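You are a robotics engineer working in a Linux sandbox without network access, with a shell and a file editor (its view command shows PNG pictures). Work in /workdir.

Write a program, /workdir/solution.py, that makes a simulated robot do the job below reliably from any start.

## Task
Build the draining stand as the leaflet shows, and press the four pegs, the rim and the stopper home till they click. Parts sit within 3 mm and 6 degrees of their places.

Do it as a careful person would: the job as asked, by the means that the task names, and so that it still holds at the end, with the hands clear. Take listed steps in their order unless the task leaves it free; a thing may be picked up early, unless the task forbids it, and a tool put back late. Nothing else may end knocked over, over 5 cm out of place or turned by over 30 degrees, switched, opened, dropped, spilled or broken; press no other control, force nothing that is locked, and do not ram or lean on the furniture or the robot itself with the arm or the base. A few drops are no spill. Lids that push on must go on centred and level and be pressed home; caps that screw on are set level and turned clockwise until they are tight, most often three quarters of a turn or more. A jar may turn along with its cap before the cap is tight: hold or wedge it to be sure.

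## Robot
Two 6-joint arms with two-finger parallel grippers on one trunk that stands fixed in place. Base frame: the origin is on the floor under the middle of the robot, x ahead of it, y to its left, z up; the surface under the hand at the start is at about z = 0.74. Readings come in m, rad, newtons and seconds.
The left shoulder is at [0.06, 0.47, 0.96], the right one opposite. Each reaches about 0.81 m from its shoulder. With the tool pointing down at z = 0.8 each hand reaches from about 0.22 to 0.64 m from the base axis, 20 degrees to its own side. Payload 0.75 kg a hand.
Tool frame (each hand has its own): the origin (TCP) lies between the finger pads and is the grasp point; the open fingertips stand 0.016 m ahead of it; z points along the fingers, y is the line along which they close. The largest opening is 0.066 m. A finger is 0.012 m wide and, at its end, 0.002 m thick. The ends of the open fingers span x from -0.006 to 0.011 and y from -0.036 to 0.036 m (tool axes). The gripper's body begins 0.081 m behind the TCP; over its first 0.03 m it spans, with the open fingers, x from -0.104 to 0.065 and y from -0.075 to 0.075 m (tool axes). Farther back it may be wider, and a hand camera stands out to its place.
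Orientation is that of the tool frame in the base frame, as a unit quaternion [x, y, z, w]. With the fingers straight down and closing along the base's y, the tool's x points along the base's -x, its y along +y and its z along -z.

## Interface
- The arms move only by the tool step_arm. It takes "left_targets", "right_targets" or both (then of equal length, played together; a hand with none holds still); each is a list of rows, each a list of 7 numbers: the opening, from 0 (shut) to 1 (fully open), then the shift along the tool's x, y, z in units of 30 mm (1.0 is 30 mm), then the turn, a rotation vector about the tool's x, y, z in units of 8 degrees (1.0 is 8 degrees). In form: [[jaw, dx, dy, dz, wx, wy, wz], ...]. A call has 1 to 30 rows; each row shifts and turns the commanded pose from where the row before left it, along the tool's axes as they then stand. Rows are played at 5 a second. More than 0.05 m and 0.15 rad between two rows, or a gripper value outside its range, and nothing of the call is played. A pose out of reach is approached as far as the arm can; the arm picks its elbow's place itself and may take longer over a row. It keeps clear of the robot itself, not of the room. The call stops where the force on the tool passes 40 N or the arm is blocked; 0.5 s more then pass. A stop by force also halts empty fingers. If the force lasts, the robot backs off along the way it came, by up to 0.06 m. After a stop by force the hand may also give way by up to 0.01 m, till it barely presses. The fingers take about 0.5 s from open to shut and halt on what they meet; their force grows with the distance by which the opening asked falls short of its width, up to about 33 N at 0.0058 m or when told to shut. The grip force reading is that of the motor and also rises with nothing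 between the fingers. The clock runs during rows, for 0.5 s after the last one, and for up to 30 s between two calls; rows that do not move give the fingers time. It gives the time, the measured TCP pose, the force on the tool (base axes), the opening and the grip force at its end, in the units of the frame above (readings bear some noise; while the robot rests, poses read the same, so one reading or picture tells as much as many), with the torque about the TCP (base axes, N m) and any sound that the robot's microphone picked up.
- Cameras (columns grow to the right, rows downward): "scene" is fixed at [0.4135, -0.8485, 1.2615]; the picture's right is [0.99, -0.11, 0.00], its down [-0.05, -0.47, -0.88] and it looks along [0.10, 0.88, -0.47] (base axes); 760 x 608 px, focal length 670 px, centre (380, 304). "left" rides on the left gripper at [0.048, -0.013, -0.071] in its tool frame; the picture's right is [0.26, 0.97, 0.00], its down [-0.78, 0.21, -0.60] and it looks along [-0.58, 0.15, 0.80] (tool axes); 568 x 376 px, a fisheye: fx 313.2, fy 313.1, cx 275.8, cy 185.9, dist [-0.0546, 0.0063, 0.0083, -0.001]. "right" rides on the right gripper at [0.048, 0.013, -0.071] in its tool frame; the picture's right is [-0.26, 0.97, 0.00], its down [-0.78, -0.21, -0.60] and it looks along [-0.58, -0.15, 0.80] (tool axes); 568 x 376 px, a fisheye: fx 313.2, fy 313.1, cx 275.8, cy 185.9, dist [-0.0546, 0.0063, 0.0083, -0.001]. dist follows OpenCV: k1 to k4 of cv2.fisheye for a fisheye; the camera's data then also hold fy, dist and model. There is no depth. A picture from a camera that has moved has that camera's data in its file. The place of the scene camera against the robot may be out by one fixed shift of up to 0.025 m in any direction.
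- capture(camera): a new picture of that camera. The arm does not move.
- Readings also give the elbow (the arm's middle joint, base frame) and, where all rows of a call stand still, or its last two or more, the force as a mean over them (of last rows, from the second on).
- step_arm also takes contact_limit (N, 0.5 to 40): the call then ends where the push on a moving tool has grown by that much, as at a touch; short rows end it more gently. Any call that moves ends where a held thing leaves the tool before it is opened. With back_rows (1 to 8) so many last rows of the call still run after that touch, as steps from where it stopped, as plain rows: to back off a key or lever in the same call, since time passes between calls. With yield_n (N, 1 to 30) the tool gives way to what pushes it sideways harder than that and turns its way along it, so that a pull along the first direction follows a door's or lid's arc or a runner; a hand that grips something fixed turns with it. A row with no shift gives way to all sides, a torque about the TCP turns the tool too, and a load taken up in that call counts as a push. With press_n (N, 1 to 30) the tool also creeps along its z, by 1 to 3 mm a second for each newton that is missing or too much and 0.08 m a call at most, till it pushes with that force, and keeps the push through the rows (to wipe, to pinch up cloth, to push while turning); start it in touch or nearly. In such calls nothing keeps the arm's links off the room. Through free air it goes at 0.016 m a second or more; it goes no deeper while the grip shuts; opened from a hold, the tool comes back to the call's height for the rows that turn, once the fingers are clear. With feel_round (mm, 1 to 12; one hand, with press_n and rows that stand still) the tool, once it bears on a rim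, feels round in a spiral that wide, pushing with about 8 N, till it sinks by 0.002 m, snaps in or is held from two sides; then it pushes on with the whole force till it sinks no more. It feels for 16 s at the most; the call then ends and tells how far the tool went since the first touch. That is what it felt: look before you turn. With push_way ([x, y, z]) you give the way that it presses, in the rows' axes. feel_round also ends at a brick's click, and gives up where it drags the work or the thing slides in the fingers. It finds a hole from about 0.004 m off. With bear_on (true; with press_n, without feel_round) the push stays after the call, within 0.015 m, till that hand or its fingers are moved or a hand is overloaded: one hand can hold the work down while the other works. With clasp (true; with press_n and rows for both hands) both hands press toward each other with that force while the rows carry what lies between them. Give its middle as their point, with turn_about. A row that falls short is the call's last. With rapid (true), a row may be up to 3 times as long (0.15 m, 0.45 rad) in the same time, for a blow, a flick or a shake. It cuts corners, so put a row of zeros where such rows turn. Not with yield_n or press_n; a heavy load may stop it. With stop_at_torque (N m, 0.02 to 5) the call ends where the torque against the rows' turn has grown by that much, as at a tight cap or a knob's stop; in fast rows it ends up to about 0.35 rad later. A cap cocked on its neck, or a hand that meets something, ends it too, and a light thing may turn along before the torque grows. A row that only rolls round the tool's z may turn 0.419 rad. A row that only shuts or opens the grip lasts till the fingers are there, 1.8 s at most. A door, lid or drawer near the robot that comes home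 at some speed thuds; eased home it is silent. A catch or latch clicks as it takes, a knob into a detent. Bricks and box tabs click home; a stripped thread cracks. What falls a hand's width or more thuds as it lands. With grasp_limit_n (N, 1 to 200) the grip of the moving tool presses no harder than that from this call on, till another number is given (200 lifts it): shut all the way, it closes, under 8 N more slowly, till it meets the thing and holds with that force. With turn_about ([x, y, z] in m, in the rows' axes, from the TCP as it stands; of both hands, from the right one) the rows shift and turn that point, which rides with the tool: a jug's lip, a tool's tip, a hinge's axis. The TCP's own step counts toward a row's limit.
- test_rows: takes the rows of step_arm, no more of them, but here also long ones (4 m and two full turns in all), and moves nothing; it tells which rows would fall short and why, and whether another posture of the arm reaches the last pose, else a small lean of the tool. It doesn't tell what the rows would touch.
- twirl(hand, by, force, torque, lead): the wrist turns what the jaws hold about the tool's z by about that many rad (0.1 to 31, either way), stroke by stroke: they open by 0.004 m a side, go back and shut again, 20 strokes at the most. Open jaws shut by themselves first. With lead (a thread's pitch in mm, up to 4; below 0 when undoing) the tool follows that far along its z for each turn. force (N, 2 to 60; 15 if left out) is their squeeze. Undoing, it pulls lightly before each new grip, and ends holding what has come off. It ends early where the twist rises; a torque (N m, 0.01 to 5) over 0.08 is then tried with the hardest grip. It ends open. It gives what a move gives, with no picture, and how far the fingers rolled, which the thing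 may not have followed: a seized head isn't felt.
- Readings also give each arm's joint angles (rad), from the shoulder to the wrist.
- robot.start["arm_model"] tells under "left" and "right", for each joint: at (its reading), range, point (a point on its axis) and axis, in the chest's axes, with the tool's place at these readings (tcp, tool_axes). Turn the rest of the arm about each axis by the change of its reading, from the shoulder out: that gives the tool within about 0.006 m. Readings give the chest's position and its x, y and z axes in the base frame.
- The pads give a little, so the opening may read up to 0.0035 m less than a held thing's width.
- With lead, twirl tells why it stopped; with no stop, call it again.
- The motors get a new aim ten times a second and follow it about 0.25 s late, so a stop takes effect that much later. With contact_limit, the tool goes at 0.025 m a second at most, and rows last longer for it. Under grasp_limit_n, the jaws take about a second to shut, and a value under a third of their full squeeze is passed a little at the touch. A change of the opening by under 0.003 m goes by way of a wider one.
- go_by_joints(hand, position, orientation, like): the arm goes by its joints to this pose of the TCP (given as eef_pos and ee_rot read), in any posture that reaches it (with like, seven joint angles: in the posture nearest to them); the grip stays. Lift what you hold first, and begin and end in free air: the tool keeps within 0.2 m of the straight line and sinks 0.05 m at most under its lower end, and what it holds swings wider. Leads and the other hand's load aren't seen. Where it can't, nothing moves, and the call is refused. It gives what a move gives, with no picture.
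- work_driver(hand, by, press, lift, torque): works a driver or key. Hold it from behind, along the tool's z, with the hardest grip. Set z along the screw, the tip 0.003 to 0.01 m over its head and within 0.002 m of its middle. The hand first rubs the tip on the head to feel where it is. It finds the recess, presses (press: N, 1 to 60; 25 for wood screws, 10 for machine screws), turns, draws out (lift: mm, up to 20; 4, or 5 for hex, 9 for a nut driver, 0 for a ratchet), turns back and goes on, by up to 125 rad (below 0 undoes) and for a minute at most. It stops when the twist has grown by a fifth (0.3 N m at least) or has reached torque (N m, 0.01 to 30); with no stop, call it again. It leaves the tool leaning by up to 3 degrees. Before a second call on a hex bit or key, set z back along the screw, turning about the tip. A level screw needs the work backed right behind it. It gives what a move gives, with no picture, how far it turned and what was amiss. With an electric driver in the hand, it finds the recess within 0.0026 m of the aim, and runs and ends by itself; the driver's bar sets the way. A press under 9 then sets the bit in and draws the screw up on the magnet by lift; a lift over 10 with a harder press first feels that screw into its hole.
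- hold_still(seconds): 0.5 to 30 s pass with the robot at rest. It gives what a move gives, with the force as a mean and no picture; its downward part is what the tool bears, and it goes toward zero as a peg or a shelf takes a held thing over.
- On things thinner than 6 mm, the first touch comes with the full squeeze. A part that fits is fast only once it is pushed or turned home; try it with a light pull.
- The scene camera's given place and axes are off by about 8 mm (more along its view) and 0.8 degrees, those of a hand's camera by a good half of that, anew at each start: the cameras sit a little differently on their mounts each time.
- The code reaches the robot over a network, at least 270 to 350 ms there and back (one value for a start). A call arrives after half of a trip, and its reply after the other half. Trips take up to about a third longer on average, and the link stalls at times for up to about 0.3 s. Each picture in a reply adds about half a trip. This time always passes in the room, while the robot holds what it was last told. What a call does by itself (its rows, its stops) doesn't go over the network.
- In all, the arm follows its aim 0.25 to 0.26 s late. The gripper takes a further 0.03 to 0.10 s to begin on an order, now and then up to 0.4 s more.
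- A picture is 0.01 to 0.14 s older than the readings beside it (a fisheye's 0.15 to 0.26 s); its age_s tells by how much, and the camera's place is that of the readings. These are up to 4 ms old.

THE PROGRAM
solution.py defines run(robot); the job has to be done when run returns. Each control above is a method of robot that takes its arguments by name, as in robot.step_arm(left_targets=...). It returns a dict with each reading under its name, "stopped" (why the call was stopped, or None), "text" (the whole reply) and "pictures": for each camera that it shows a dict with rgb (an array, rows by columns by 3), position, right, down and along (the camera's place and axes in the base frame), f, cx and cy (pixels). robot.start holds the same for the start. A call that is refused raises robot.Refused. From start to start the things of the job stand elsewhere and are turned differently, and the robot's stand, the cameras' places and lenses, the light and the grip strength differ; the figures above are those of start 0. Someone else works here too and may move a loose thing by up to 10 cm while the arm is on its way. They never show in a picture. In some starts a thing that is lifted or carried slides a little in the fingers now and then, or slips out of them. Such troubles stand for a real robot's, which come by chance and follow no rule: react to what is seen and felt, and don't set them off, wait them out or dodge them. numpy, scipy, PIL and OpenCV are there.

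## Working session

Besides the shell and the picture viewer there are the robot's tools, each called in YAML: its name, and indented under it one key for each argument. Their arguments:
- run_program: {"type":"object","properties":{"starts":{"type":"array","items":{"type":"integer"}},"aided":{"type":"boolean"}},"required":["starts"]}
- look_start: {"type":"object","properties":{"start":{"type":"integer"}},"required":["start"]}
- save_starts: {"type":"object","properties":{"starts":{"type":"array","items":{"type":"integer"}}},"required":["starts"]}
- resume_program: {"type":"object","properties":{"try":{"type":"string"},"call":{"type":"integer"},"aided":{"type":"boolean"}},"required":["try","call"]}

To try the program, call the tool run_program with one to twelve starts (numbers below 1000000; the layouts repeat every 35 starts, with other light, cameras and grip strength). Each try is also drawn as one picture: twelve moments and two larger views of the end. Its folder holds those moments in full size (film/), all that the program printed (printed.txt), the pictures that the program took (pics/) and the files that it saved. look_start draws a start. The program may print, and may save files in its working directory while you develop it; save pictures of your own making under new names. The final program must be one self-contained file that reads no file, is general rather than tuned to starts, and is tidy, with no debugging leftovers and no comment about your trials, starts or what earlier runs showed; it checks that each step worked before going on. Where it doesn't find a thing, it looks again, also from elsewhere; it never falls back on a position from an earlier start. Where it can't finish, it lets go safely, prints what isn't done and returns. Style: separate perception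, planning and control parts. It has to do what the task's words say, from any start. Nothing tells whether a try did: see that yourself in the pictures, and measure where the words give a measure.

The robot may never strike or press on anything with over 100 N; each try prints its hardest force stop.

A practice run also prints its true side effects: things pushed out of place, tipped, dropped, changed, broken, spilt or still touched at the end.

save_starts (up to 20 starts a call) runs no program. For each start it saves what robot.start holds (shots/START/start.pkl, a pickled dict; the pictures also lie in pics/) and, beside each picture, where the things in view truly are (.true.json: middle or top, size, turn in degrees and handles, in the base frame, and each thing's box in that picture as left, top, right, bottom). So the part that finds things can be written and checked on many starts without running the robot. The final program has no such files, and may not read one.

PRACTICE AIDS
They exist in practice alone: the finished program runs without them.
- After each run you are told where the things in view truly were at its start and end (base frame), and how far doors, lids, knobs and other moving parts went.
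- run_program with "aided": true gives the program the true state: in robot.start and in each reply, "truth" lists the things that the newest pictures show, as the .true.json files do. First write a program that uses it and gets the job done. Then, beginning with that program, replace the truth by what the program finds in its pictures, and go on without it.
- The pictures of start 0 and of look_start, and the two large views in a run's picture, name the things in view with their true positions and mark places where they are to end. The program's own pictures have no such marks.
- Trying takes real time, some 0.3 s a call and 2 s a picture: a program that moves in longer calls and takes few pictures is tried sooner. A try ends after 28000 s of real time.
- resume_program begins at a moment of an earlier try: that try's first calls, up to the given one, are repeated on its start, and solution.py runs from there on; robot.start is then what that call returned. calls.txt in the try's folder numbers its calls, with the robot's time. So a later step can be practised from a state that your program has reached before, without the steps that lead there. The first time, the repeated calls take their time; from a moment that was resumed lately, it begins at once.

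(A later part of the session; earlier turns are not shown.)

run_program:
  starts: [245,247,249,251,252,254,255,259,260,265,269,274]

```text
start 245: the program ran to its end; ended at 1074 s after 367 calls; force stops 0; side effects: none; picture: runs/026_start245/film.png
truly, at the start (base frame, m): draining base middle [0.525, 0.065, 0.763], turned -90.0 degrees; plate rail middle [0.365, 0.33, 0.761], turned -90.0 degrees; plate rail middle [0.42, 0.33, 0.761], turned -90.0 degrees; peg bar middle [0.329, 0.007, 0.762], turned -90.0 degrees; plate hoop middle [0.55, 0.435, 0.802], turned -90.0 degrees; plate hoop middle [0.55, 0.399, 0.802], turned -90.0 degrees; plate hoop middle [0.55, 0.363, 0.802], turned -90.0 degrees; plate hoop middle [0.55, 0.327, 0.802], turned -90.0 degrees; plate hoop middle [0.55, 0.291, 0.802], turned -90.0 degrees; plate hoop middle [0.55, 0.255, 0.802], turned -90.0 degrees; drain grid middle [0.381, -0.257, 0.756], turned -68.0 degrees; cutlery sleeve middle [0.498, -0.407, 0.768], turned 174.0 degrees; glass peg middle [0.585, -0.147, 0.806], turned -90.0 degrees; glass peg middle [0.585, -0.192, 0.806], turned -90.0 degrees; glass peg middle [0.585, -0.237, 0.806], turned -90.0 degrees; glass peg middle [0.585, -0.282, 0.806], turned -90.0 degrees
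truly, at the end (base frame, m): draining base middle [0.481, 0.071, 0.763], turned -89.0 degrees; plate rail middle [0.483, 0.105, 0.769], turned -90.0 degrees; plate rail middle [0.553, 0.105, 0.769], turned -90.0 degrees; peg bar middle [0.329, 0.007, 0.762], turned -90.0 degrees; plate hoop middle [0.517, 0.175, 0.806], turned -89.0 degrees; plate hoop middle [0.517, 0.147, 0.806], turned 90.0 degrees; plate hoop middle [0.517, 0.119, 0.806], turned -90.0 degrees; plate hoop middle [0.518, 0.091, 0.806], turned 90.0 degrees; plate hoop middle [0.518, 0.063, 0.806], turned 90.0 degrees; plate hoop middle [0.518, 0.035, 0.806], turned -90.0 degrees; drain grid middle [0.381, -0.257, 0.756], turned -68.0 degrees; cutlery sleeve middle [0.498, -0.407, 0.768], turned 174.0 degrees; glass peg middle [0.585, -0.148, 0.806], turned -90.0 degrees; glass peg middle [0.585, -0.193, 0.806], turned -90.0 degrees; glass peg middle [0.585, -0.238, 0.806], turned -90.0 degrees; glass peg middle [0.585, -0.283, 0.806], turned -90.0 degrees
Setback: the hoop slipped out of the fingers.
Setback: the hoop slipped out of the fingers.
Setback: the grip on the hoop is 0 mm wide.
Setback: the hoop slipped out of the fingers.
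Setback: the hoop slipped out of the fingers.
Setback: the hoop slipped out of the fingers.

start 247: the program ran to its end; ended at 1602 s after 563 calls; force stops 0; side effects: none; picture: runs/026_start247/film.png
truly, at the start (base frame, m): draining base middle [0.525, 0.015, 0.763], turned -90.0 degrees; plate rail middle [0.322, 0.24, 0.761], turned 82.0 degrees; plate rail middle [0.437, 0.42, 0.76], turned 96.0 degrees; peg bar middle [0.37, 0.015, 0.762], turned -90.0 degrees; plate hoop middle [0.55, 0.385, 0.802], turned -90.0 degrees; plate hoop middle [0.55, 0.349, 0.802], turned -90.0 degrees; plate hoop middle [0.55, 0.313, 0.802], turned -90.0 degrees; plate hoop middle [0.55, 0.277, 0.802], turned -90.0 degrees; plate hoop middle [0.55, 0.241, 0.802], turned -90.0 degrees; plate hoop middle [0.55, 0.205, 0.802], turned -90.0 degrees; drain grid middle [0.52, -0.226, 0.756], turned 6.0 degrees; cutlery sleeve middle [0.523, -0.423, 0.782], turned 57.0 degrees; glass peg middle [0.585, -0.197, 0.806], turned -90.0 degrees; glass peg middle [0.585, -0.242, 0.806], turned -90.0 degrees; glass peg middle [0.585, -0.287, 0.806], turned -90.0 degrees; glass peg middle [0.585, -0.332, 0.806], turned -90.0 degrees
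truly, at the end (base frame, m): draining base middle [0.525, 0.015, 0.763], turned -90.0 degrees; plate rail middle [0.322, 0.24, 0.761], turned 82.0 degrees; plate rail middle [0.437, 0.42, 0.76], turned 96.0 degrees; peg bar middle [0.463, 0.049, 0.77], turned -90.0 degrees; plate hoop middle [0.55, 0.385, 0.802], turned -90.0 degrees; plate hoop middle [0.55, 0.349, 0.802], turned -90.0 degrees; plate hoop middle [0.55, 0.313, 0.802], turned -90.0 degrees; plate hoop middle [0.55, 0.277, 0.802], turned -90.0 degrees; plate hoop middle [0.55, 0.241, 0.802], turned -90.0 degrees; plate hoop middle [0.55, 0.205, 0.802], turned -90.0 degrees; cutlery sleeve middle [0.57, -0.09, 0.802], turned 140.0 degrees; glass peg middle [0.463, 0.115, 0.814], turned -118.0 degrees; glass peg middle [0.464, -0.017, 0.814], turned -92.0 degrees; glass peg middle [0.463, 0.028, 0.814], turned -144.0 degrees; glass peg middle [0.463, 0.071, 0.814], turned -33.0 degrees; sleeve rim middle [0.57, -0.09, 0.846], turned 111.0 degrees
Setback: the sleeve cannot be found.
Setback: the grid lies otherwise than it seemed.
Setback: the grid slipped out of the fingers.
Setback: the rim slipped out of the fingers.
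Setback: the stopper slipped out of the fingers.
Setback: the peg bar slipped out of the fingers.
Setback: the peg slipped out of the fingers.
Setback: the peg slipped out of the fingers.
Setback: the peg slipped out of the fingers.
Setback: the peg slipped out of the fingers.

start 249: the program ran to its end; ended at 1376 s after 481 calls; force stops 0; side effects: none; picture: runs/026_start249/film.png
truly, at the start (base frame, m): draining base middle [0.525, 0.015, 0.763], turned -90.0 degrees; plate rail middle [0.551, 0.455, 0.749], turned 3.0 degrees; plate rail middle [0.42, 0.28, 0.761], turned -90.0 degrees; peg bar middle [0.331, 0.116, 0.762], turned -88.0 degrees; plate hoop middle [0.55, 0.385, 0.802], turned -90.0 degrees; plate hoop middle [0.55, 0.349, 0.802], turned -90.0 degrees; plate hoop middle [0.55, 0.313, 0.802], turned -90.0 degrees; plate hoop middle [0.55, 0.277, 0.802], turned -90.0 degrees; plate hoop middle [0.55, 0.241, 0.802], turned -90.0 degrees; plate hoop middle [0.55, 0.205, 0.802], turned -90.0 degrees; drain grid middle [0.597, -0.43, 0.744], turned -68.0 degrees; cutlery sleeve middle [0.671, -0.305, 0.782], turned -178.0 degrees; glass peg middle [0.585, -0.197, 0.806], turned -90.0 degrees; glass peg middle [0.585, -0.242, 0.806], turned -90.0 degrees; glass peg middle [0.585, -0.287, 0.806], turned -90.0 degrees; glass peg middle [0.585, -0.332, 0.806], turned -90.0 degrees
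truly, at the end (base frame, m): draining base middle [0.525, 0.015, 0.763], turned -90.0 degrees; plate rail middle [0.551, 0.455, 0.749], turned 3.0 degrees; plate rail middle [0.42, 0.28, 0.761], turned -90.0 degrees; peg bar middle [0.463, 0.05, 0.77], turned -90.0 degrees; plate hoop middle [0.55, 0.385, 0.802], turned -90.0 degrees; plate hoop middle [0.55, 0.349, 0.802], turned -90.0 degrees; plate hoop middle [0.55, 0.313, 0.802], turned -90.0 degrees; plate hoop middle [0.55, 0.277, 0.802], turned -90.0 degrees; plate hoop middle [0.55, 0.241, 0.802], turned -90.0 degrees; plate hoop middle [0.55, 0.205, 0.802], turned -90.0 degrees; cutlery sleeve middle [0.57, -0.089, 0.802], turned 55.0 degrees; glass peg middle [0.463, -0.016, 0.814], turned -72.0 degrees; glass peg middle [0.463, 0.116, 0.814], turned -116.0 degrees; glass peg middle [0.463, 0.072, 0.814], turned -104.0 degrees; glass peg middle [0.463, 0.027, 0.814], turned -87.0 degrees; sleeve rim middle [0.57, -0.089, 0.846], turned -137.0 degrees
Setback: the grid slipped out of the fingers.
Setback: the sleeve slipped out of the fingers.
Setback: the rim slipped out of the fingers.
Setback: no hand can take the rim to its seat.
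Setback: the stopper slipped out of the fingers.
Setback: the peg bar slipped out of the fingers.
Setback: the peg slipped out of the fingers.
Setback: the peg slipped out of the fingers.
Setback: the peg slipped out of the fingers.

start 251: the program ran to its end; ended at 1176 s after 436 calls; force stops 0; side effects: none; picture: runs/026_start251/film.png
truly, at the start (base frame, m): draining base middle [0.471, 0.112, 0.763], turned -90.0 degrees; plate rail middle [0.482, 0.574, 0.749], turned -7.0 degrees; plate rail middle [0.364, 0.377, 0.761], turned -90.0 degrees; peg bar middle [0.304, 0.17, 0.762], turned -83.0 degrees; plate hoop middle [0.494, 0.482, 0.802], turned -90.0 degrees; plate hoop middle [0.494, 0.446, 0.802], turned -90.0 degrees; plate hoop middle [0.494, 0.41, 0.802], turned -90.0 degrees; plate hoop middle [0.494, 0.374, 0.802], turned -90.0 degrees; plate hoop middle [0.495, 0.338, 0.802], turned -90.0 degrees; plate hoop middle [0.495, 0.302, 0.802], turned -90.0 degrees; drain grid middle [0.416, -0.352, 0.744], turned -38.0 degrees; cutlery sleeve middle [0.633, -0.156, 0.782], turned 163.0 degrees; glass peg middle [0.532, -0.1, 0.806], turned -90.0 degrees; glass peg middle [0.533, -0.145, 0.806], turned -90.0 degrees; glass peg middle [0.533, -0.19, 0.806], turned -90.0 degrees; glass peg middle [0.533, -0.235, 0.806], turned -90.0 degrees
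truly, at the end (base frame, m): draining base middle [0.471, 0.112, 0.763], turned -90.0 degrees; plate rail middle [0.482, 0.574, 0.749], turned -7.0 degrees; plate rail middle [0.364, 0.377, 0.761], turned -90.0 degrees; peg bar middle [0.409, 0.146, 0.77], turned -90.0 degrees; plate hoop middle [0.494, 0.482, 0.802], turned -90.0 degrees; plate hoop middle [0.494, 0.446, 0.802], turned -90.0 degrees; plate hoop middle [0.494, 0.41, 0.802], turned -90.0 degrees; plate hoop middle [0.494, 0.374, 0.802], turned -90.0 degrees; plate hoop middle [0.495, 0.338, 0.802], turned -90.0 degrees; plate hoop middle [0.495, 0.302, 0.802], turned -90.0 degrees; cutlery sleeve middle [0.517, 0.009, 0.802], turned 5.0 degrees; glass peg middle [0.408, 0.212, 0.814], turned -85.0 degrees; glass peg middle [0.409, 0.168, 0.814], turned -62.0 degrees; glass peg middle [0.409, 0.124, 0.814], turned -27.0 degrees; glass peg middle [0.409, 0.079, 0.814], turned -134.0 degrees; sleeve rim middle [0.517, 0.009, 0.846], turned 8.0 degrees
Setback: the sleeve slipped out of the fingers.
Setback: the rim slipped out of the fingers.
Setback: the peg bar slipped out of the fingers.
Setback: the peg slipped out of the fingers.
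Setback: the peg slipped out of the fingers.
Setback: the peg slipped out of the fingers.
Setback: the peg slipped out of the fingers.
Setback: the peg does not enter its seat.

start 252: the program ran to its end; ended at 1934 s after 746 calls; force stops 0; side effects: dr hoop1 on the floor; dr hoop2 on the floor; picture: runs/026_start252/film.png
truly, at the start (base frame, m): draining base middle [0.575, 0.015, 0.763], turned -90.0 degrees; plate rail middle [0.362, 0.193, 0.758], turned -95.0 degrees; plate rail middle [0.461, 0.303, 0.761], turned 83.0 degrees; peg bar middle [0.388, -0.043, 0.762], turned -83.0 degrees; plate hoop middle [0.6, 0.385, 0.802], turned -90.0 degrees; plate hoop middle [0.6, 0.349, 0.802], turned -90.0 degrees; plate hoop middle [0.6, 0.313, 0.802], turned -90.0 degrees; plate hoop middle [0.6, 0.277, 0.802], turned -90.0 degrees; plate hoop middle [0.6, 0.241, 0.802], turned -90.0 degrees; plate hoop middle [0.6, 0.205, 0.802], turned -90.0 degrees; drain grid middle [0.434, -0.228, 0.756], turned -41.0 degrees; cutlery sleeve middle [0.594, -0.419, 0.788], turned 105.0 degrees; glass peg middle [0.635, -0.197, 0.806], turned -90.0 degrees; glass peg middle [0.635, -0.242, 0.806], turned -90.0 degrees; glass peg middle [0.635, -0.287, 0.806], turned -90.0 degrees; glass peg middle [0.635, -0.332, 0.806], turned -90.0 degrees
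truly, at the end (base frame, m): draining base middle [0.482, 0.02, 0.763], turned -89.0 degrees; plate rail middle [0.553, 0.055, 0.769], turned -89.0 degrees; plate rail middle [0.483, 0.054, 0.769], turned 91.0 degrees; peg bar middle [0.49, 0.464, 0.75], turned -180.0 degrees; plate hoop middle [0.085, 0.33, 0.008], turned 10.0 degrees; plate hoop middle [0.072, 0.344, 0.004], turned 7.0 degrees; plate hoop middle [0.519, 0.04, 0.806], turned -89.0 degrees; plate hoop middle [0.517, 0.125, 0.806], turned 91.0 degrees; plate hoop middle [0.519, 0.013, 0.806], turned -89.0 degrees; plate hoop middle [0.52, -0.016, 0.806], turned 91.0 degrees; drain grid middle [0.434, -0.228, 0.756], turned -41.0 degrees; cutlery sleeve middle [0.594, -0.419, 0.788], turned 105.0 degrees; glass peg middle [0.635, -0.198, 0.806], turned -90.0 degrees; glass peg middle [0.635, -0.243, 0.806], turned -90.0 degrees; glass peg middle [0.635, -0.288, 0.806], turned -90.0 degrees; glass peg middle [0.635, -0.333, 0.806], turned -90.0 degrees
Setback: the hoop slipped out of the fingers.
Setback: the hoop slipped out of the fingers.
Setback: the hoop slipped out of the fingers.
Setback: the hoop slipped out of the fingers.
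Setback: the hoop cannot be found.
Setback: the hoop cannot be found.
GIVEN UP hoop
Setback: the hoop slipped out of the fingers.
Setback: the hoop cannot be found.
Setback: the hoop cannot be found.
GIVEN UP hoop

start 254: the program ran to its end; ended at 1793 s after 599 calls; force stops 1, the hardest at 40 N; side effects: none; picture: runs/026_start254/film.png
truly, at the start (base frame, m): draining base middle [0.525, 0.015, 0.763], turned -90.0 degrees; plate rail middle [0.365, 0.28, 0.761], turned -90.0 degrees; plate rail middle [0.56, 0.446, 0.749], turned -178.0 degrees; peg bar middle [0.366, 0.047, 0.762], turned -81.0 degrees; plate hoop middle [0.55, 0.385, 0.802], turned -90.0 degrees; plate hoop middle [0.55, 0.349, 0.802], turned -90.0 degrees; plate hoop middle [0.55, 0.313, 0.802], turned -90.0 degrees; plate hoop middle [0.55, 0.277, 0.802], turned -90.0 degrees; plate hoop middle [0.55, 0.241, 0.802], turned -90.0 degrees; plate hoop middle [0.55, 0.205, 0.802], turned -90.0 degrees; drain grid middle [0.505, -0.447, 0.744], turned -163.0 degrees; cutlery sleeve middle [0.335, -0.129, 0.794], turned -120.0 degrees; glass peg middle [0.585, -0.197, 0.806], turned -90.0 degrees; glass peg middle [0.585, -0.242, 0.806], turned -90.0 degrees; glass peg middle [0.585, -0.287, 0.806], turned -90.0 degrees; glass peg middle [0.585, -0.332, 0.806], turned -90.0 degrees
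truly, at the end (base frame, m): draining base middle [0.525, 0.015, 0.763], turned -90.0 degrees; plate rail middle [0.365, 0.28, 0.761], turned -90.0 degrees; plate rail middle [0.56, 0.446, 0.749], turned -178.0 degrees; peg bar middle [0.463, 0.049, 0.77], turned -90.0 degrees; plate hoop middle [0.55, 0.385, 0.802], turned -90.0 degrees; plate hoop middle [0.55, 0.241, 0.802], turned -90.0 degrees; plate hoop middle [0.55, 0.205, 0.802], turned -90.0 degrees; cutlery sleeve middle [0.569, -0.089, 0.802], turned -115.0 degrees; glass peg middle [0.462, 0.115, 0.814], turned 14.0 degrees; glass peg middle [0.462, 0.071, 0.814], turned -120.0 degrees; glass peg middle [0.462, 0.027, 0.814], turned 171.0 degrees; glass peg middle [0.463, -0.016, 0.814], turned -41.0 degrees; sleeve rim middle [0.569, -0.089, 0.846], turned 93.0 degrees; outlet stopper middle [0.47, -0.089, 0.77], turned -109.0 degrees; hoop block middle [0.55, 0.295, 0.764], turned -90.0 degrees
Setback: the grid slipped out of the fingers.
Setback: the sleeve slipped out of the fingers.
Setback: the sleeve lies otherwise than it seemed.
Setback: the rim slipped out of the fingers.
Setback: the stopper slipped out of the fingers.
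Setback: the peg slipped out of the fingers.
Setback: the right arm has no free way.
Setback: the grip on the peg is 0 mm wide.
Setback: the peg slipped out of the fingers.
Setback: the peg slipped out of the fingers.
Setback: the peg slipped out of the fingers.
Setback: the right arm was stopped in row 5 (right hand): the force on the tool passed its limit at 40 N (the readings are from after the stop); the commanded pose is now the measured one.
Setback: the peg slipped out of the fingers.
Setback: the peg does not enter its seat.
Setback: the peg slipped out of the fingers.

start 255: the program ran to its end; ended at 1152 s after 391 calls; force stops 0; side effects: none; picture: runs/026_start255/film.png
truly, at the start (base frame, m): draining base middle [0.478, 0.111, 0.763], turned -89.0 degrees; plate rail middle [0.314, 0.374, 0.761], turned -89.0 degrees; plate rail middle [0.373, 0.505, 0.761], turned -105.0 degrees; peg bar middle [0.323, 0.109, 0.762], turned -89.0 degrees; plate hoop middle [0.497, 0.481, 0.802], turned -89.0 degrees; plate hoop middle [0.498, 0.445, 0.802], turned -89.0 degrees; plate hoop middle [0.498, 0.41, 0.802], turned -89.0 degrees; plate hoop middle [0.499, 0.374, 0.802], turned -89.0 degrees; plate hoop middle [0.499, 0.338, 0.802], turned -89.0 degrees; plate hoop middle [0.5, 0.302, 0.802], turned -89.0 degrees; drain grid middle [0.437, -0.153, 0.756], turned -76.0 degrees; cutlery sleeve middle [0.445, -0.35, 0.768], turned 9.0 degrees; glass peg middle [0.541, -0.1, 0.806], turned -89.0 degrees; glass peg middle [0.542, -0.145, 0.806], turned -89.0 degrees; glass peg middle [0.543, -0.19, 0.806], turned -89.0 degrees; glass peg middle [0.544, -0.235, 0.806], turned -89.0 degrees
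truly, at the end (base frame, m): draining base middle [0.477, 0.111, 0.763], turned -89.0 degrees; plate rail middle [0.547, 0.146, 0.769], turned 91.0 degrees; plate rail middle [0.477, 0.145, 0.769], turned -89.0 degrees; peg bar middle [0.323, 0.109, 0.762], turned -89.0 degrees; plate hoop middle [0.511, 0.216, 0.806], turned -89.0 degrees; plate hoop middle [0.511, 0.188, 0.806], turned -89.0 degrees; plate hoop middle [0.512, 0.16, 0.806], turned -89.0 degrees; plate hoop middle [0.513, 0.132, 0.806], turned -89.0 degrees; plate hoop middle [0.514, 0.104, 0.806], turned 91.0 degrees; plate hoop middle [0.515, 0.076, 0.806], turned -89.0 degrees; drain grid middle [0.437, -0.153, 0.756], turned -76.0 degrees; cutlery sleeve middle [0.445, -0.35, 0.768], turned 9.0 degrees; glass peg middle [0.541, -0.1, 0.806], turned -89.0 degrees; glass peg middle [0.542, -0.145, 0.806], turned -89.0 degrees; glass peg middle [0.543, -0.19, 0.806], turned -89.0 degrees; glass peg middle [0.544, -0.235, 0.806], turned -89.0 degrees
Setback: the hoop slipped out of the fingers.
Setback: the hoop cannot be put in as it is held.
Setback: the hoop slipped out of the fingers.
Setback: the hoop slipped out of the fingers.
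Setback: the grip on the hoop is 21 mm wide.
Setback: the grip on the hoop is 21 mm wide.
Setback: the hoop slipped out of the fingers.
Setback: the hoop slipped out of the fingers.

start 259: the program ran to its end; ended at 1105 s after 389 calls; force stops 0; side effects: none; picture: runs/026_start259/film.png
truly, at the start (base frame, m): draining base middle [0.521, 0.035, 0.763], turned -91.0 degrees; plate rail middle [0.339, 0.373, 0.761], turned 70.0 degrees; plate rail middle [0.441, 0.325, 0.761], turned -102.0 degrees; peg bar middle [0.382, 0.007, 0.762], turned -96.0 degrees; plate hoop middle [0.551, 0.405, 0.802], turned -91.0 degrees; plate hoop middle [0.55, 0.369, 0.802], turned -91.0 degrees; plate hoop middle [0.55, 0.333, 0.802], turned -91.0 degrees; plate hoop middle [0.549, 0.297, 0.802], turned -91.0 degrees; plate hoop middle [0.549, 0.261, 0.802], turned -91.0 degrees; plate hoop middle [0.548, 0.225, 0.802], turned -91.0 degrees; drain grid middle [0.412, -0.303, 0.756], turned 5.0 degrees; cutlery sleeve middle [0.431, -0.228, 0.794], turned 13.0 degrees; glass peg middle [0.578, -0.178, 0.806], turned -91.0 degrees; glass peg middle [0.578, -0.223, 0.806], turned -91.0 degrees; glass peg middle [0.577, -0.268, 0.806], turned -91.0 degrees; glass peg middle [0.577, -0.313, 0.806], turned -91.0 degrees
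truly, at the end (base frame, m): draining base middle [0.429, 0.041, 0.763], turned -89.0 degrees; plate rail middle [0.43, 0.075, 0.769], turned 91.0 degrees; plate rail middle [0.5, 0.076, 0.769], turned -89.0 degrees; peg bar middle [0.466, 0.535, 0.75], turned -180.0 degrees; plate hoop middle [0.464, 0.117, 0.806], turned -89.0 degrees; plate hoop middle [0.464, 0.089, 0.806], turned -89.0 degrees; plate hoop middle [0.465, 0.061, 0.806], turned -89.0 degrees; plate hoop middle [0.464, 0.145, 0.806], turned -90.0 degrees; plate hoop middle [0.466, 0.033, 0.806], turned -89.0 degrees; plate hoop middle [0.466, 0.005, 0.806], turned 91.0 degrees; drain grid middle [0.412, -0.303, 0.756], turned 5.0 degrees; cutlery sleeve middle [0.431, -0.228, 0.794], turned 13.0 degrees; glass peg middle [0.578, -0.178, 0.806], turned -91.0 degrees; glass peg middle [0.578, -0.223, 0.806], turned -91.0 degrees; glass peg middle [0.577, -0.268, 0.806], turned -91.0 degrees; glass peg middle [0.577, -0.313, 0.806], turned -91.0 degrees
Setback: the hoop slipped out of the fingers.
Setback: the hoop slipped out of the fingers.
Setback: the hoop slipped out of the fingers.
Setback: the hoop slipped out of the fingers.
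Setback: the hoop slipped out of the fingers.
Setback: the grip on the hoop is 0 mm wide.

start 260: the program ran to its end; ended at 1322 s after 449 calls; force stops 1, the hardest at 40 N; side effects: none; picture: runs/026_start260/film.png
truly, at the start (base frame, m): draining base middle [0.575, 0.115, 0.763], turned -90.0 degrees; plate rail middle [0.415, 0.38, 0.761], turned -90.0 degrees; plate rail middle [0.47, 0.38, 0.761], turned -90.0 degrees; peg bar middle [0.42, 0.115, 0.762], turned -90.0 degrees; plate hoop middle [0.6, 0.485, 0.802], turned -90.0 degrees; plate hoop middle [0.6, 0.449, 0.802], turned -90.0 degrees; plate hoop middle [0.6, 0.413, 0.802], turned -90.0 degrees; plate hoop middle [0.6, 0.377, 0.802], turned -90.0 degrees; plate hoop middle [0.6, 0.341, 0.802], turned -90.0 degrees; plate hoop middle [0.6, 0.305, 0.802], turned -90.0 degrees; drain grid middle [0.395, -0.105, 0.756], turned 59.0 degrees; cutlery sleeve middle [0.54, -0.161, 0.794], turned -11.0 degrees; glass peg middle [0.635, -0.097, 0.806], turned -90.0 degrees; glass peg middle [0.635, -0.142, 0.806], turned -90.0 degrees; glass peg middle [0.635, -0.187, 0.806], turned -90.0 degrees; glass peg middle [0.635, -0.232, 0.806], turned -90.0 degrees
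truly, at the end (base frame, m): draining base middle [0.478, -0.008, 0.763], turned -86.0 degrees; plate rail middle [0.415, 0.38, 0.761], turned -90.0 degrees; plate rail middle [0.47, 0.38, 0.761], turned -90.0 degrees; peg bar middle [0.414, 0.022, 0.77], turned 94.0 degrees; plate hoop middle [0.6, 0.486, 0.802], turned -90.0 degrees; plate hoop middle [0.6, 0.45, 0.802], turned -90.0 degrees; plate hoop middle [0.6, 0.414, 0.802], turned -90.0 degrees; plate hoop middle [0.6, 0.378, 0.802], turned -90.0 degrees; plate hoop middle [0.6, 0.342, 0.802], turned -90.0 degrees; plate hoop middle [0.6, 0.306, 0.802], turned -90.0 degrees; cutlery sleeve middle [0.529, -0.108, 0.802], turned -21.0 degrees; glass peg middle [0.409, 0.088, 0.814], turned 34.0 degrees; glass peg middle [0.412, 0.044, 0.814], turned -57.0 degrees; glass peg middle [0.594, -0.113, 0.758], turned -176.0 degrees; glass peg middle [0.415, 0.0, 0.814], turned -35.0 degrees; sleeve rim middle [0.529, -0.108, 0.846], turned 104.0 degrees
Setback: the peg bar slipped out of the fingers.
Setback: the sleeve slipped out of the fingers.
Setback: the rim slipped out of the fingers.
Setback: the peg slipped out of the fingers.
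Setback: the peg slipped out of the fingers.
Setback: the peg slipped out of the fingers.
Setback: the fingers do not get down beside the peg.
Setback: the fingers do not get down beside the peg.
Setback: the fingers do not get down beside the peg.
Setback: the right arm was stopped in row 4 (right hand): the force on the tool passed its limit at 40 N (the readings are from after the stop); the commanded pose is now the measured one.
Setback: the fingers do not get down beside the peg.
Setback: the fingers do not get down beside the peg.
Setback: the peg lies otherwise than it seemed.
Setback: no hand can get at the peg.
Setback: no hand can get at the peg.
GIVEN UP peg

start 265: the program ran to its end; ended at 1701 s after 585 calls; force stops 0; side effects: none; picture: runs/026_start265/film.png
truly, at the start (base frame, m): draining base middle [0.525, 0.065, 0.763], turned -90.0 degrees; plate rail middle [0.364, 0.206, 0.761], turned -89.0 degrees; plate rail middle [0.481, 0.495, 0.749], turned -7.0 degrees; peg bar middle [0.35, -0.033, 0.762], turned -100.0 degrees; plate hoop middle [0.55, 0.435, 0.802], turned -90.0 degrees; plate hoop middle [0.55, 0.399, 0.802], turned -90.0 degrees; plate hoop middle [0.55, 0.363, 0.802], turned -90.0 degrees; plate hoop middle [0.55, 0.327, 0.802], turned -90.0 degrees; plate hoop middle [0.55, 0.291, 0.802], turned -90.0 degrees; plate hoop middle [0.55, 0.255, 0.802], turned -90.0 degrees; drain grid middle [0.318, -0.187, 0.756], turned -118.0 degrees; cutlery sleeve middle [0.446, -0.14, 0.794], turned 178.0 degrees; glass peg middle [0.585, -0.147, 0.806], turned -90.0 degrees; glass peg middle [0.585, -0.192, 0.806], turned -90.0 degrees; glass peg middle [0.585, -0.237, 0.806], turned -90.0 degrees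; glass peg middle [0.585, -0.282, 0.806], turned -90.0 degrees
truly, at the end (base frame, m): draining base middle [0.519, 0.043, 0.763], turned -90.0 degrees; plate rail middle [0.364, 0.206, 0.761], turned -89.0 degrees; plate rail middle [0.481, 0.495, 0.749], turned -7.0 degrees; peg bar middle [0.457, 0.077, 0.77], turned -90.0 degrees; plate hoop middle [0.55, 0.435, 0.802], turned -90.0 degrees; plate hoop middle [0.55, 0.399, 0.802], turned -90.0 degrees; plate hoop middle [0.55, 0.363, 0.802], turned -90.0 degrees; plate hoop middle [0.55, 0.327, 0.802], turned -90.0 degrees; plate hoop middle [0.55, 0.291, 0.802], turned -90.0 degrees; plate hoop middle [0.55, 0.255, 0.802], turned -90.0 degrees; cutlery sleeve middle [0.564, -0.061, 0.802], turned -159.0 degrees; glass peg middle [0.456, 0.143, 0.814], turned -120.0 degrees; glass peg middle [0.457, 0.099, 0.814], turned 22.0 degrees; glass peg middle [0.457, 0.055, 0.814], turned 106.0 degrees; glass peg middle [0.457, 0.01, 0.814], turned -112.0 degrees; sleeve rim middle [0.564, -0.061, 0.846], turned -162.0 degrees
Setback: the grid slipped out of the fingers.
Setback: the sleeve slipped out of the fingers.
Setback: the sleeve lies otherwise than it seemed.
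Setback: the rim slipped out of the fingers.
Setback: the stopper slipped out of the fingers.
Setback: the peg bar slipped out of the fingers.
Setback: the grip on the peg bar is 32 mm wide.
Setback: the grip on the peg bar is 32 mm wide.
Setback: the grip on the peg bar is 32 mm wide.
Setback: the grip on the peg bar is 32 mm wide.
Setback: the grip on the peg bar is 0 mm wide.
Setback: the peg slipped out of the fingers.
Setback: the peg slipped out of the fingers.
Setback: the peg slipped out of the fingers.
Setback: the peg does not enter its seat.
Setback: the peg slipped out of the fingers.

start 269: the program ran to its end; ended at 1206 s after 441 calls; force stops 0; side effects: none; picture: runs/026_start269/film.png
truly, at the start (base frame, m): draining base middle [0.525, 0.015, 0.763], turned -90.0 degrees; plate rail middle [0.378, 0.341, 0.761], turned 71.0 degrees; plate rail middle [0.617, 0.455, 0.749], turned -178.0 degrees; peg bar middle [0.37, 0.015, 0.762], turned -90.0 degrees; plate hoop middle [0.55, 0.385, 0.802], turned -90.0 degrees; plate hoop middle [0.55, 0.349, 0.802], turned -90.0 degrees; plate hoop middle [0.55, 0.313, 0.802], turned -90.0 degrees; plate hoop middle [0.55, 0.277, 0.802], turned -90.0 degrees; plate hoop middle [0.55, 0.241, 0.802], turned -90.0 degrees; plate hoop middle [0.55, 0.205, 0.802], turned -90.0 degrees; drain grid middle [0.738, -0.403, 0.744], turned 176.0 degrees; cutlery sleeve middle [0.437, -0.464, 0.768], turned -176.0 degrees; glass peg middle [0.585, -0.197, 0.806], turned -90.0 degrees; glass peg middle [0.585, -0.242, 0.806], turned -90.0 degrees; glass peg middle [0.585, -0.287, 0.806], turned -90.0 degrees; glass peg middle [0.585, -0.332, 0.806], turned -90.0 degrees
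truly, at the end (base frame, m): draining base middle [0.525, 0.015, 0.763], turned -90.0 degrees; plate rail middle [0.378, 0.341, 0.761], turned 71.0 degrees; plate rail middle [0.617, 0.455, 0.749], turned -178.0 degrees; peg bar middle [0.463, 0.049, 0.77], turned -90.0 degrees; plate hoop middle [0.55, 0.385, 0.802], turned -90.0 degrees; plate hoop middle [0.55, 0.349, 0.802], turned -90.0 degrees; plate hoop middle [0.55, 0.313, 0.802], turned -90.0 degrees; plate hoop middle [0.55, 0.277, 0.802], turned -90.0 degrees; plate hoop middle [0.55, 0.241, 0.802], turned -90.0 degrees; plate hoop middle [0.55, 0.205, 0.802], turned -90.0 degrees; cutlery sleeve middle [0.569, -0.089, 0.802], turned -9.0 degrees; glass peg middle [0.463, 0.115, 0.814], turned 18.0 degrees; glass peg middle [0.463, 0.07, 0.814], turned -30.0 degrees; glass peg middle [0.463, -0.017, 0.814], turned 50.0 degrees; glass peg middle [0.463, 0.027, 0.814], turned -176.0 degrees; sleeve rim middle [0.569, -0.089, 0.846], turned -160.0 degrees
Setback: the grid slipped out of the fingers.
Setback: the rim slipped out of the fingers.
Setback: the peg bar slipped out of the fingers.
Setback: the peg slipped out of the fingers.
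Setback: the peg slipped out of the fingers.
Setback: the peg slipped out of the fingers.
Setback: the peg slipped out of the fingers.

start 274: the program ran to its end; ended at 1712 s after 606 calls; force stops 0; side effects: none; picture: runs/026_start274/film.png
truly, at the start (base frame, m): draining base middle [0.541, -0.003, 0.763], turned 96.0 degrees; plate rail middle [0.368, 0.337, 0.761], turned -85.0 degrees; plate rail middle [0.603, 0.456, 0.749], turned -12.0 degrees; peg bar middle [0.37, 0.015, 0.762], turned -90.0 degrees; plate hoop middle [0.55, 0.385, 0.802], turned -90.0 degrees; plate hoop middle [0.55, 0.349, 0.802], turned -90.0 degrees; plate hoop middle [0.55, 0.313, 0.802], turned -90.0 degrees; plate hoop middle [0.55, 0.277, 0.802], turned -90.0 degrees; plate hoop middle [0.55, 0.241, 0.802], turned -90.0 degrees; plate hoop middle [0.55, 0.205, 0.802], turned -90.0 degrees; drain grid middle [0.51, -0.399, 0.751], turned 8.0 degrees; cutlery sleeve middle [0.49, -0.32, 0.794], turned -90.0 degrees; glass peg middle [0.585, -0.197, 0.806], turned -90.0 degrees; glass peg middle [0.585, -0.242, 0.806], turned -90.0 degrees; glass peg middle [0.585, -0.287, 0.806], turned -90.0 degrees; glass peg middle [0.585, -0.332, 0.806], turned -90.0 degrees
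truly, at the end (base frame, m): draining base middle [0.433, -0.01, 0.763], turned 94.0 degrees; plate rail middle [0.368, 0.337, 0.761], turned -85.0 degrees; plate rail middle [0.603, 0.456, 0.749], turned -12.0 degrees; peg bar middle [0.497, -0.04, 0.77], turned 94.0 degrees; plate hoop middle [0.55, 0.385, 0.802], turned -90.0 degrees; plate hoop middle [0.55, 0.349, 0.802], turned -90.0 degrees; plate hoop middle [0.55, 0.313, 0.802], turned -90.0 degrees; plate hoop middle [0.55, 0.277, 0.802], turned -90.0 degrees; plate hoop middle [0.55, 0.241, 0.802], turned -90.0 degrees; plate hoop middle [0.55, 0.205, 0.802], turned -90.0 degrees; cutlery sleeve middle [0.382, 0.09, 0.802], turned -118.0 degrees; glass peg middle [0.493, 0.026, 0.814], turned -86.0 degrees; glass peg middle [0.495, -0.018, 0.814], turned -52.0 degrees; glass peg middle [0.499, -0.062, 0.815], turned -59.0 degrees; glass peg middle [0.501, -0.106, 0.814], turned -143.0 degrees; sleeve rim middle [0.382, 0.09, 0.846], turned 15.0 degrees
Setback: the peg bar slipped out of the fingers.
Setback: the stopper slipped out of the fingers.
Setback: the grid slipped out of the fingers.
Setback: the grid does not enter its seat.
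Setback: the sleeve slipped out of the fingers.
Setback: the rim slipped out of the fingers.
Setback: no hand can take the stopper to its seat.
Setback: no hand can take the stopper to its seat.
Setback: no hand can take the stopper to its seat.
Setback: no hand can take the stopper to its seat.
Setback: no hand can take the stopper to its seat.
Setback: no hand can take the stopper to its seat.
Setback: no hand can take the stopper to its seat.
Setback: no hand can take the stopper to its seat.
Setback: no hand can take the stopper to its seat.
GIVEN UP stopper
Setback: the peg slipped out of the fingers.
Setback: the peg slipped out of the fingers.
Setback: the peg slipped out of the fingers.
```

```bash
cd /workdir; ls; ls runs | tail -15; wc -l src/*.py
```

```text
dev
leaf.py
mk.py
mont.py
old
pics
runs
shots
solution.py
src
start0
tr.py
v
025_start241
025_start242
025_start244
026_start245
026_start247
026_start249
026_start251
026_start252
026_start254
026_start255
026_start259
026_start260
026_start265
026_start269
026_start274
   130 src/a_geometry.py
   290 src/b_shapes.py
   262 src/c_parts.py
   147 src/d_camera.py
   178 src/e_fitting.py
    62 src/f_kinematics.py
   474 src/g_scene.py
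   362 src/h_finding.py
   247 src/i_planning.py
   464 src/j_grasping.py
   215 src/k_control.py
   612 src/l_job.py
  3443 total
```

```bash
cd /workdir; cut -c1-220 runs/026_start274/say.txt | tail -70
```

```text
487    settle [-1.28 -0.61 -1.24]
488    settle [-0.11  0.03 -0.55]
489    gripped 12.5 of 13.8
491    held 0.96 gap 12.5
493    watch 0.00 -> 0.87
496    over ['base', 'peg']: miss 2.17 h 31.6 tilt 0.5 l0.92 r0.99 F [ 1.6  3.  -2. ] gap 12.5
497    settle [-0.71 -0.16 -0.91]
498    settle [-0.35 -0.7  -1.23]
499    settle [-0.11 -1.71  0.01]
499    aligned: miss 1.72 h 19.0 tilt 0.4  F [-1.3 -1.8  0.3] gap 12.5
500    pecked: miss 1.26 h 10.4 tilt 0.0  F [-0.7  0.9  0.5] gap 12.5
501    heard snap
501    press 3: miss 0.37 h 0.9 tilt 0.3  F [ 3.9  4.5 10.9] gap 12.5
505    left True True rel [-11.38 -63.12  11.39]: miss 1.08 h 0.7 tilt 1.4 l0.91 r0.92 
505 == checkpoint peg real 2390 cpu 324
505  grip peg right cost 0.2 (0, 0, 91) lean 20 gap 31
507    MOVED peg holder [-0.53 -2.5  -0.   -0.    0.    0.18] 75 0.69 -> 109 1.00
509    settle [ 0.01  0.15 -2.05]
510    gripped 12.5 of 13.8
512    held 0.95 gap 12.5
512 INJECT drop of peg at row 3/18
514 SETBACK the peg slipped out of the fingers
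529    found peg 0.85 [ 541.15 -257.46  801.12] T0
529  grip peg right cost 0.2 (0, 0, 91) lean 20 gap 31
534    settle [1.51 0.58 0.72]
535    settle [1.1  1.05 0.65]
536    settle [0.57 1.4  0.68]
537    gripped 12.5 of 13.8
539    held 0.95 gap 12.5
541    watch 0.00 -> 0.72
544    over ['base', 'peg']: miss 2.67 h 32.1 tilt 0.6 l0.99 r0.99 F [-5.4 -5.1 -0.7] gap 12.5
545    settle [-1.07 -0.4  -2.37]
546    settle [ 1.07 -0.02  2.07]
547    settle [0.87 0.05 0.57]
547    aligned: miss 0.87 h 19.6 tilt 0.1  F [ 0.2 -0.7 -0.3] gap 12.5
548    pecked: miss 1.79 h 12.3 tilt 0.0  F [-13.  -14.4  -0.2] gap 12.5
550    settle [-0.45  0.87 -0.99]
551    settle [ 1.08  0.69 -0.73]
552    settle [-0.45 -0.77 -1.  ]
552    aligned: miss 0.80 h 18.0 tilt 0.3  F [ 0.5  1.5 -3. ] gap 12.5
553    pecked: miss 2.51 h 10.1 tilt 0.0  F [2.2 3.  2.9] gap 12.5
554    heard snap
554    press 3: miss 2.24 h 1.1 tilt 0.3  F [ 3.8  4.2 11.2] gap 12.5
558    left True True rel [-56.23 -62.75  11.78]: miss 0.68 h 1.1 tilt 1.0 l0.99 r0.83 
558 == checkpoint peg real 2582 cpu 345
558  grip peg right cost 0.1 (0, 0, 91) lean 10 gap 31
562    settle [-1.16 -0.11 -2.79]
563    settle [0.97 0.23 2.19]
564    settle [-0.12 -0.23 -0.28]
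565    gripped 12.7 of 13.8
567    held 0.90 gap 12.7
567 INJECT drop of peg at row 6/17
569 SETBACK the peg slipped out of the fingers
583    MOVED peg holder [ 0.11  0.1   0.04 -0.01 -0.03 -0.11] 131 0.74 -> 152 0.85
583    found peg 0.89 [ 449.1  -225.26  758.58] T89
583  grip peg right cost 1.5 (0, 0, 91) lean 29 gap 31
588    settle [-0.36 -0.38 -0.94]
589    gripped 12.6 of 13.8
591    held 0.89 gap 12.6
592    watch 0.22 -> 0.99
595    over ['base', 'peg']: miss 2.41 h 29.6 tilt 0.1 l1.00 r0.90 F [-11.3  -4.5  -0.3] gap 12.6
596    settle [-0.11  0.4  -1.16]
597    settle [ 0.09  0.17 -0.86]
597    aligned: miss 0.19 h 18.1 tilt 0.0  F [ 4.   2.6 -2.2] gap 12.6
598    pecked: miss 0.55 h 11.4 tilt 0.2  F [-3.6 -1.5 -0.8] gap 12.6
599    press 3: miss 0.88 h 3.6 tilt 0.2  F [-8.1 -2.8 12.7] gap 12.6
600    heard snap
600    press 7: miss 2.36 h -1.3 tilt 0.9  F [-6.3 -1.4 20.3] gap 12.6
604    left True True rel [-100.86  -63.06   10.56]: miss 1.47 h -0.1 tilt 0.5 l0.97 r0.84 
606 == checkpoint  real 2749 cpu 374
```

```bash
cd /workdir; grep -n -i "stopper\|SETBACK\|checkpoint" runs/026_start274/say.txt | cut -c1-200 | head -80
```

```text
8:34    found stopper 0.83 [ 363.98 -117.17  762.1 ] T0
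9:34 == checkpoint grid real 304 cpu 40
18:43 SETBACK the peg bar slipped out of the fingers
27:73  aside stopper to [345.44 163.3  752.  ] yaw 0
28:73  grip stopper left cost 0.6 (0, 0, 12) lean 30 gap 41
34:81 INJECT drop of stopper at row 14/21
35:83 SETBACK the stopper slipped out of the fingers
36:96    found stopper 0.95 [366.05 108.29 761.96] T0
46:107 SETBACK the grid slipped out of the fingers
68:150 SETBACK the grid does not enter its seat
77:163 == checkpoint sleeve real 953 cpu 93
85:174 SETBACK the sleeve slipped out of the fingers
100:211 == checkpoint rim real 1193 cpu 114
106:220 SETBACK the rim slipped out of the fingers
120:253 == checkpoint stopper real 1384 cpu 129
123:253  aside stopper to [395.38 138.81 752.  ] yaw 0
124:253  grip stopper left cost 0.0 (0, 0, 12) lean 0 gap 41
129:269 SETBACK no hand can take the stopper to its seat
132:269  aside stopper to [345.22 114.09 752.  ] yaw 0
133:269  grip stopper left cost 0.0 (0, 0, 12) lean 0 gap 41
138:283 SETBACK no hand can take the stopper to its seat
141:283  aside stopper to [395.4  138.74 752.  ] yaw 0
142:283  grip stopper left cost 0.0 (0, 0, 12) lean 0 gap 41
147:297 SETBACK no hand can take the stopper to its seat
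150:297  aside stopper to [345.24 114.06 752.  ] yaw 0
151:297  grip stopper left cost 0.0 (0, 0, 12) lean 0 gap 41
157:312 SETBACK no hand can take the stopper to its seat
160:312  aside stopper to [395.43 138.71 752.  ] yaw 0
161:312  grip stopper left cost 0.0 (0, 0, 12) lean 0 gap 41
166:326 SETBACK no hand can take the stopper to its seat
169:326  aside stopper to [345.28 114.03 752.  ] yaw 0
170:326  grip stopper left cost 0.0 (0, 0, 12) lean 0 gap 41
175:340 SETBACK no hand can take the stopper to its seat
178:340  aside stopper to [395.45 138.69 752.  ] yaw 0
179:340  grip stopper left cost 0.0 (0, 0, 12) lean 0 gap 41
185:355 SETBACK no hand can take the stopper to its seat
188:355  aside stopper to [345.29 114.01 752.  ] yaw 0
189:355  grip stopper left cost 0.0 (0, 0, 12) lean 0 gap 41
194:369 SETBACK no hand can take the stopper to its seat
197:369  aside stopper to [395.46 138.68 752.  ] yaw 0
198:369  grip stopper left cost 0.0 (0, 0, 12) lean 0 gap 41
203:383 SETBACK no hand can take the stopper to its seat
204:383 == checkpoint stopper real 1980 cpu 280
206:385 == checkpoint peg bar real 1984 cpu 280
208:385  aside stopper to [370.63 163.83 752.  ] yaw 0
209:385  grip stopper left cost 0.0 (0, 0, 12) lean 0 gap 41
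233:434 == checkpoint peg real 2163 cpu 293
250:458 == checkpoint peg real 2234 cpu 301
256:467 SETBACK the peg slipped out of the fingers
273:505 == checkpoint peg real 2390 cpu 324
280:514 SETBACK the peg slipped out of the fingers
303:558 == checkpoint peg real 2582 cpu 345
311:569 SETBACK the peg slipped out of the fingers
328:606 == checkpoint  real 2749 cpu 374
```

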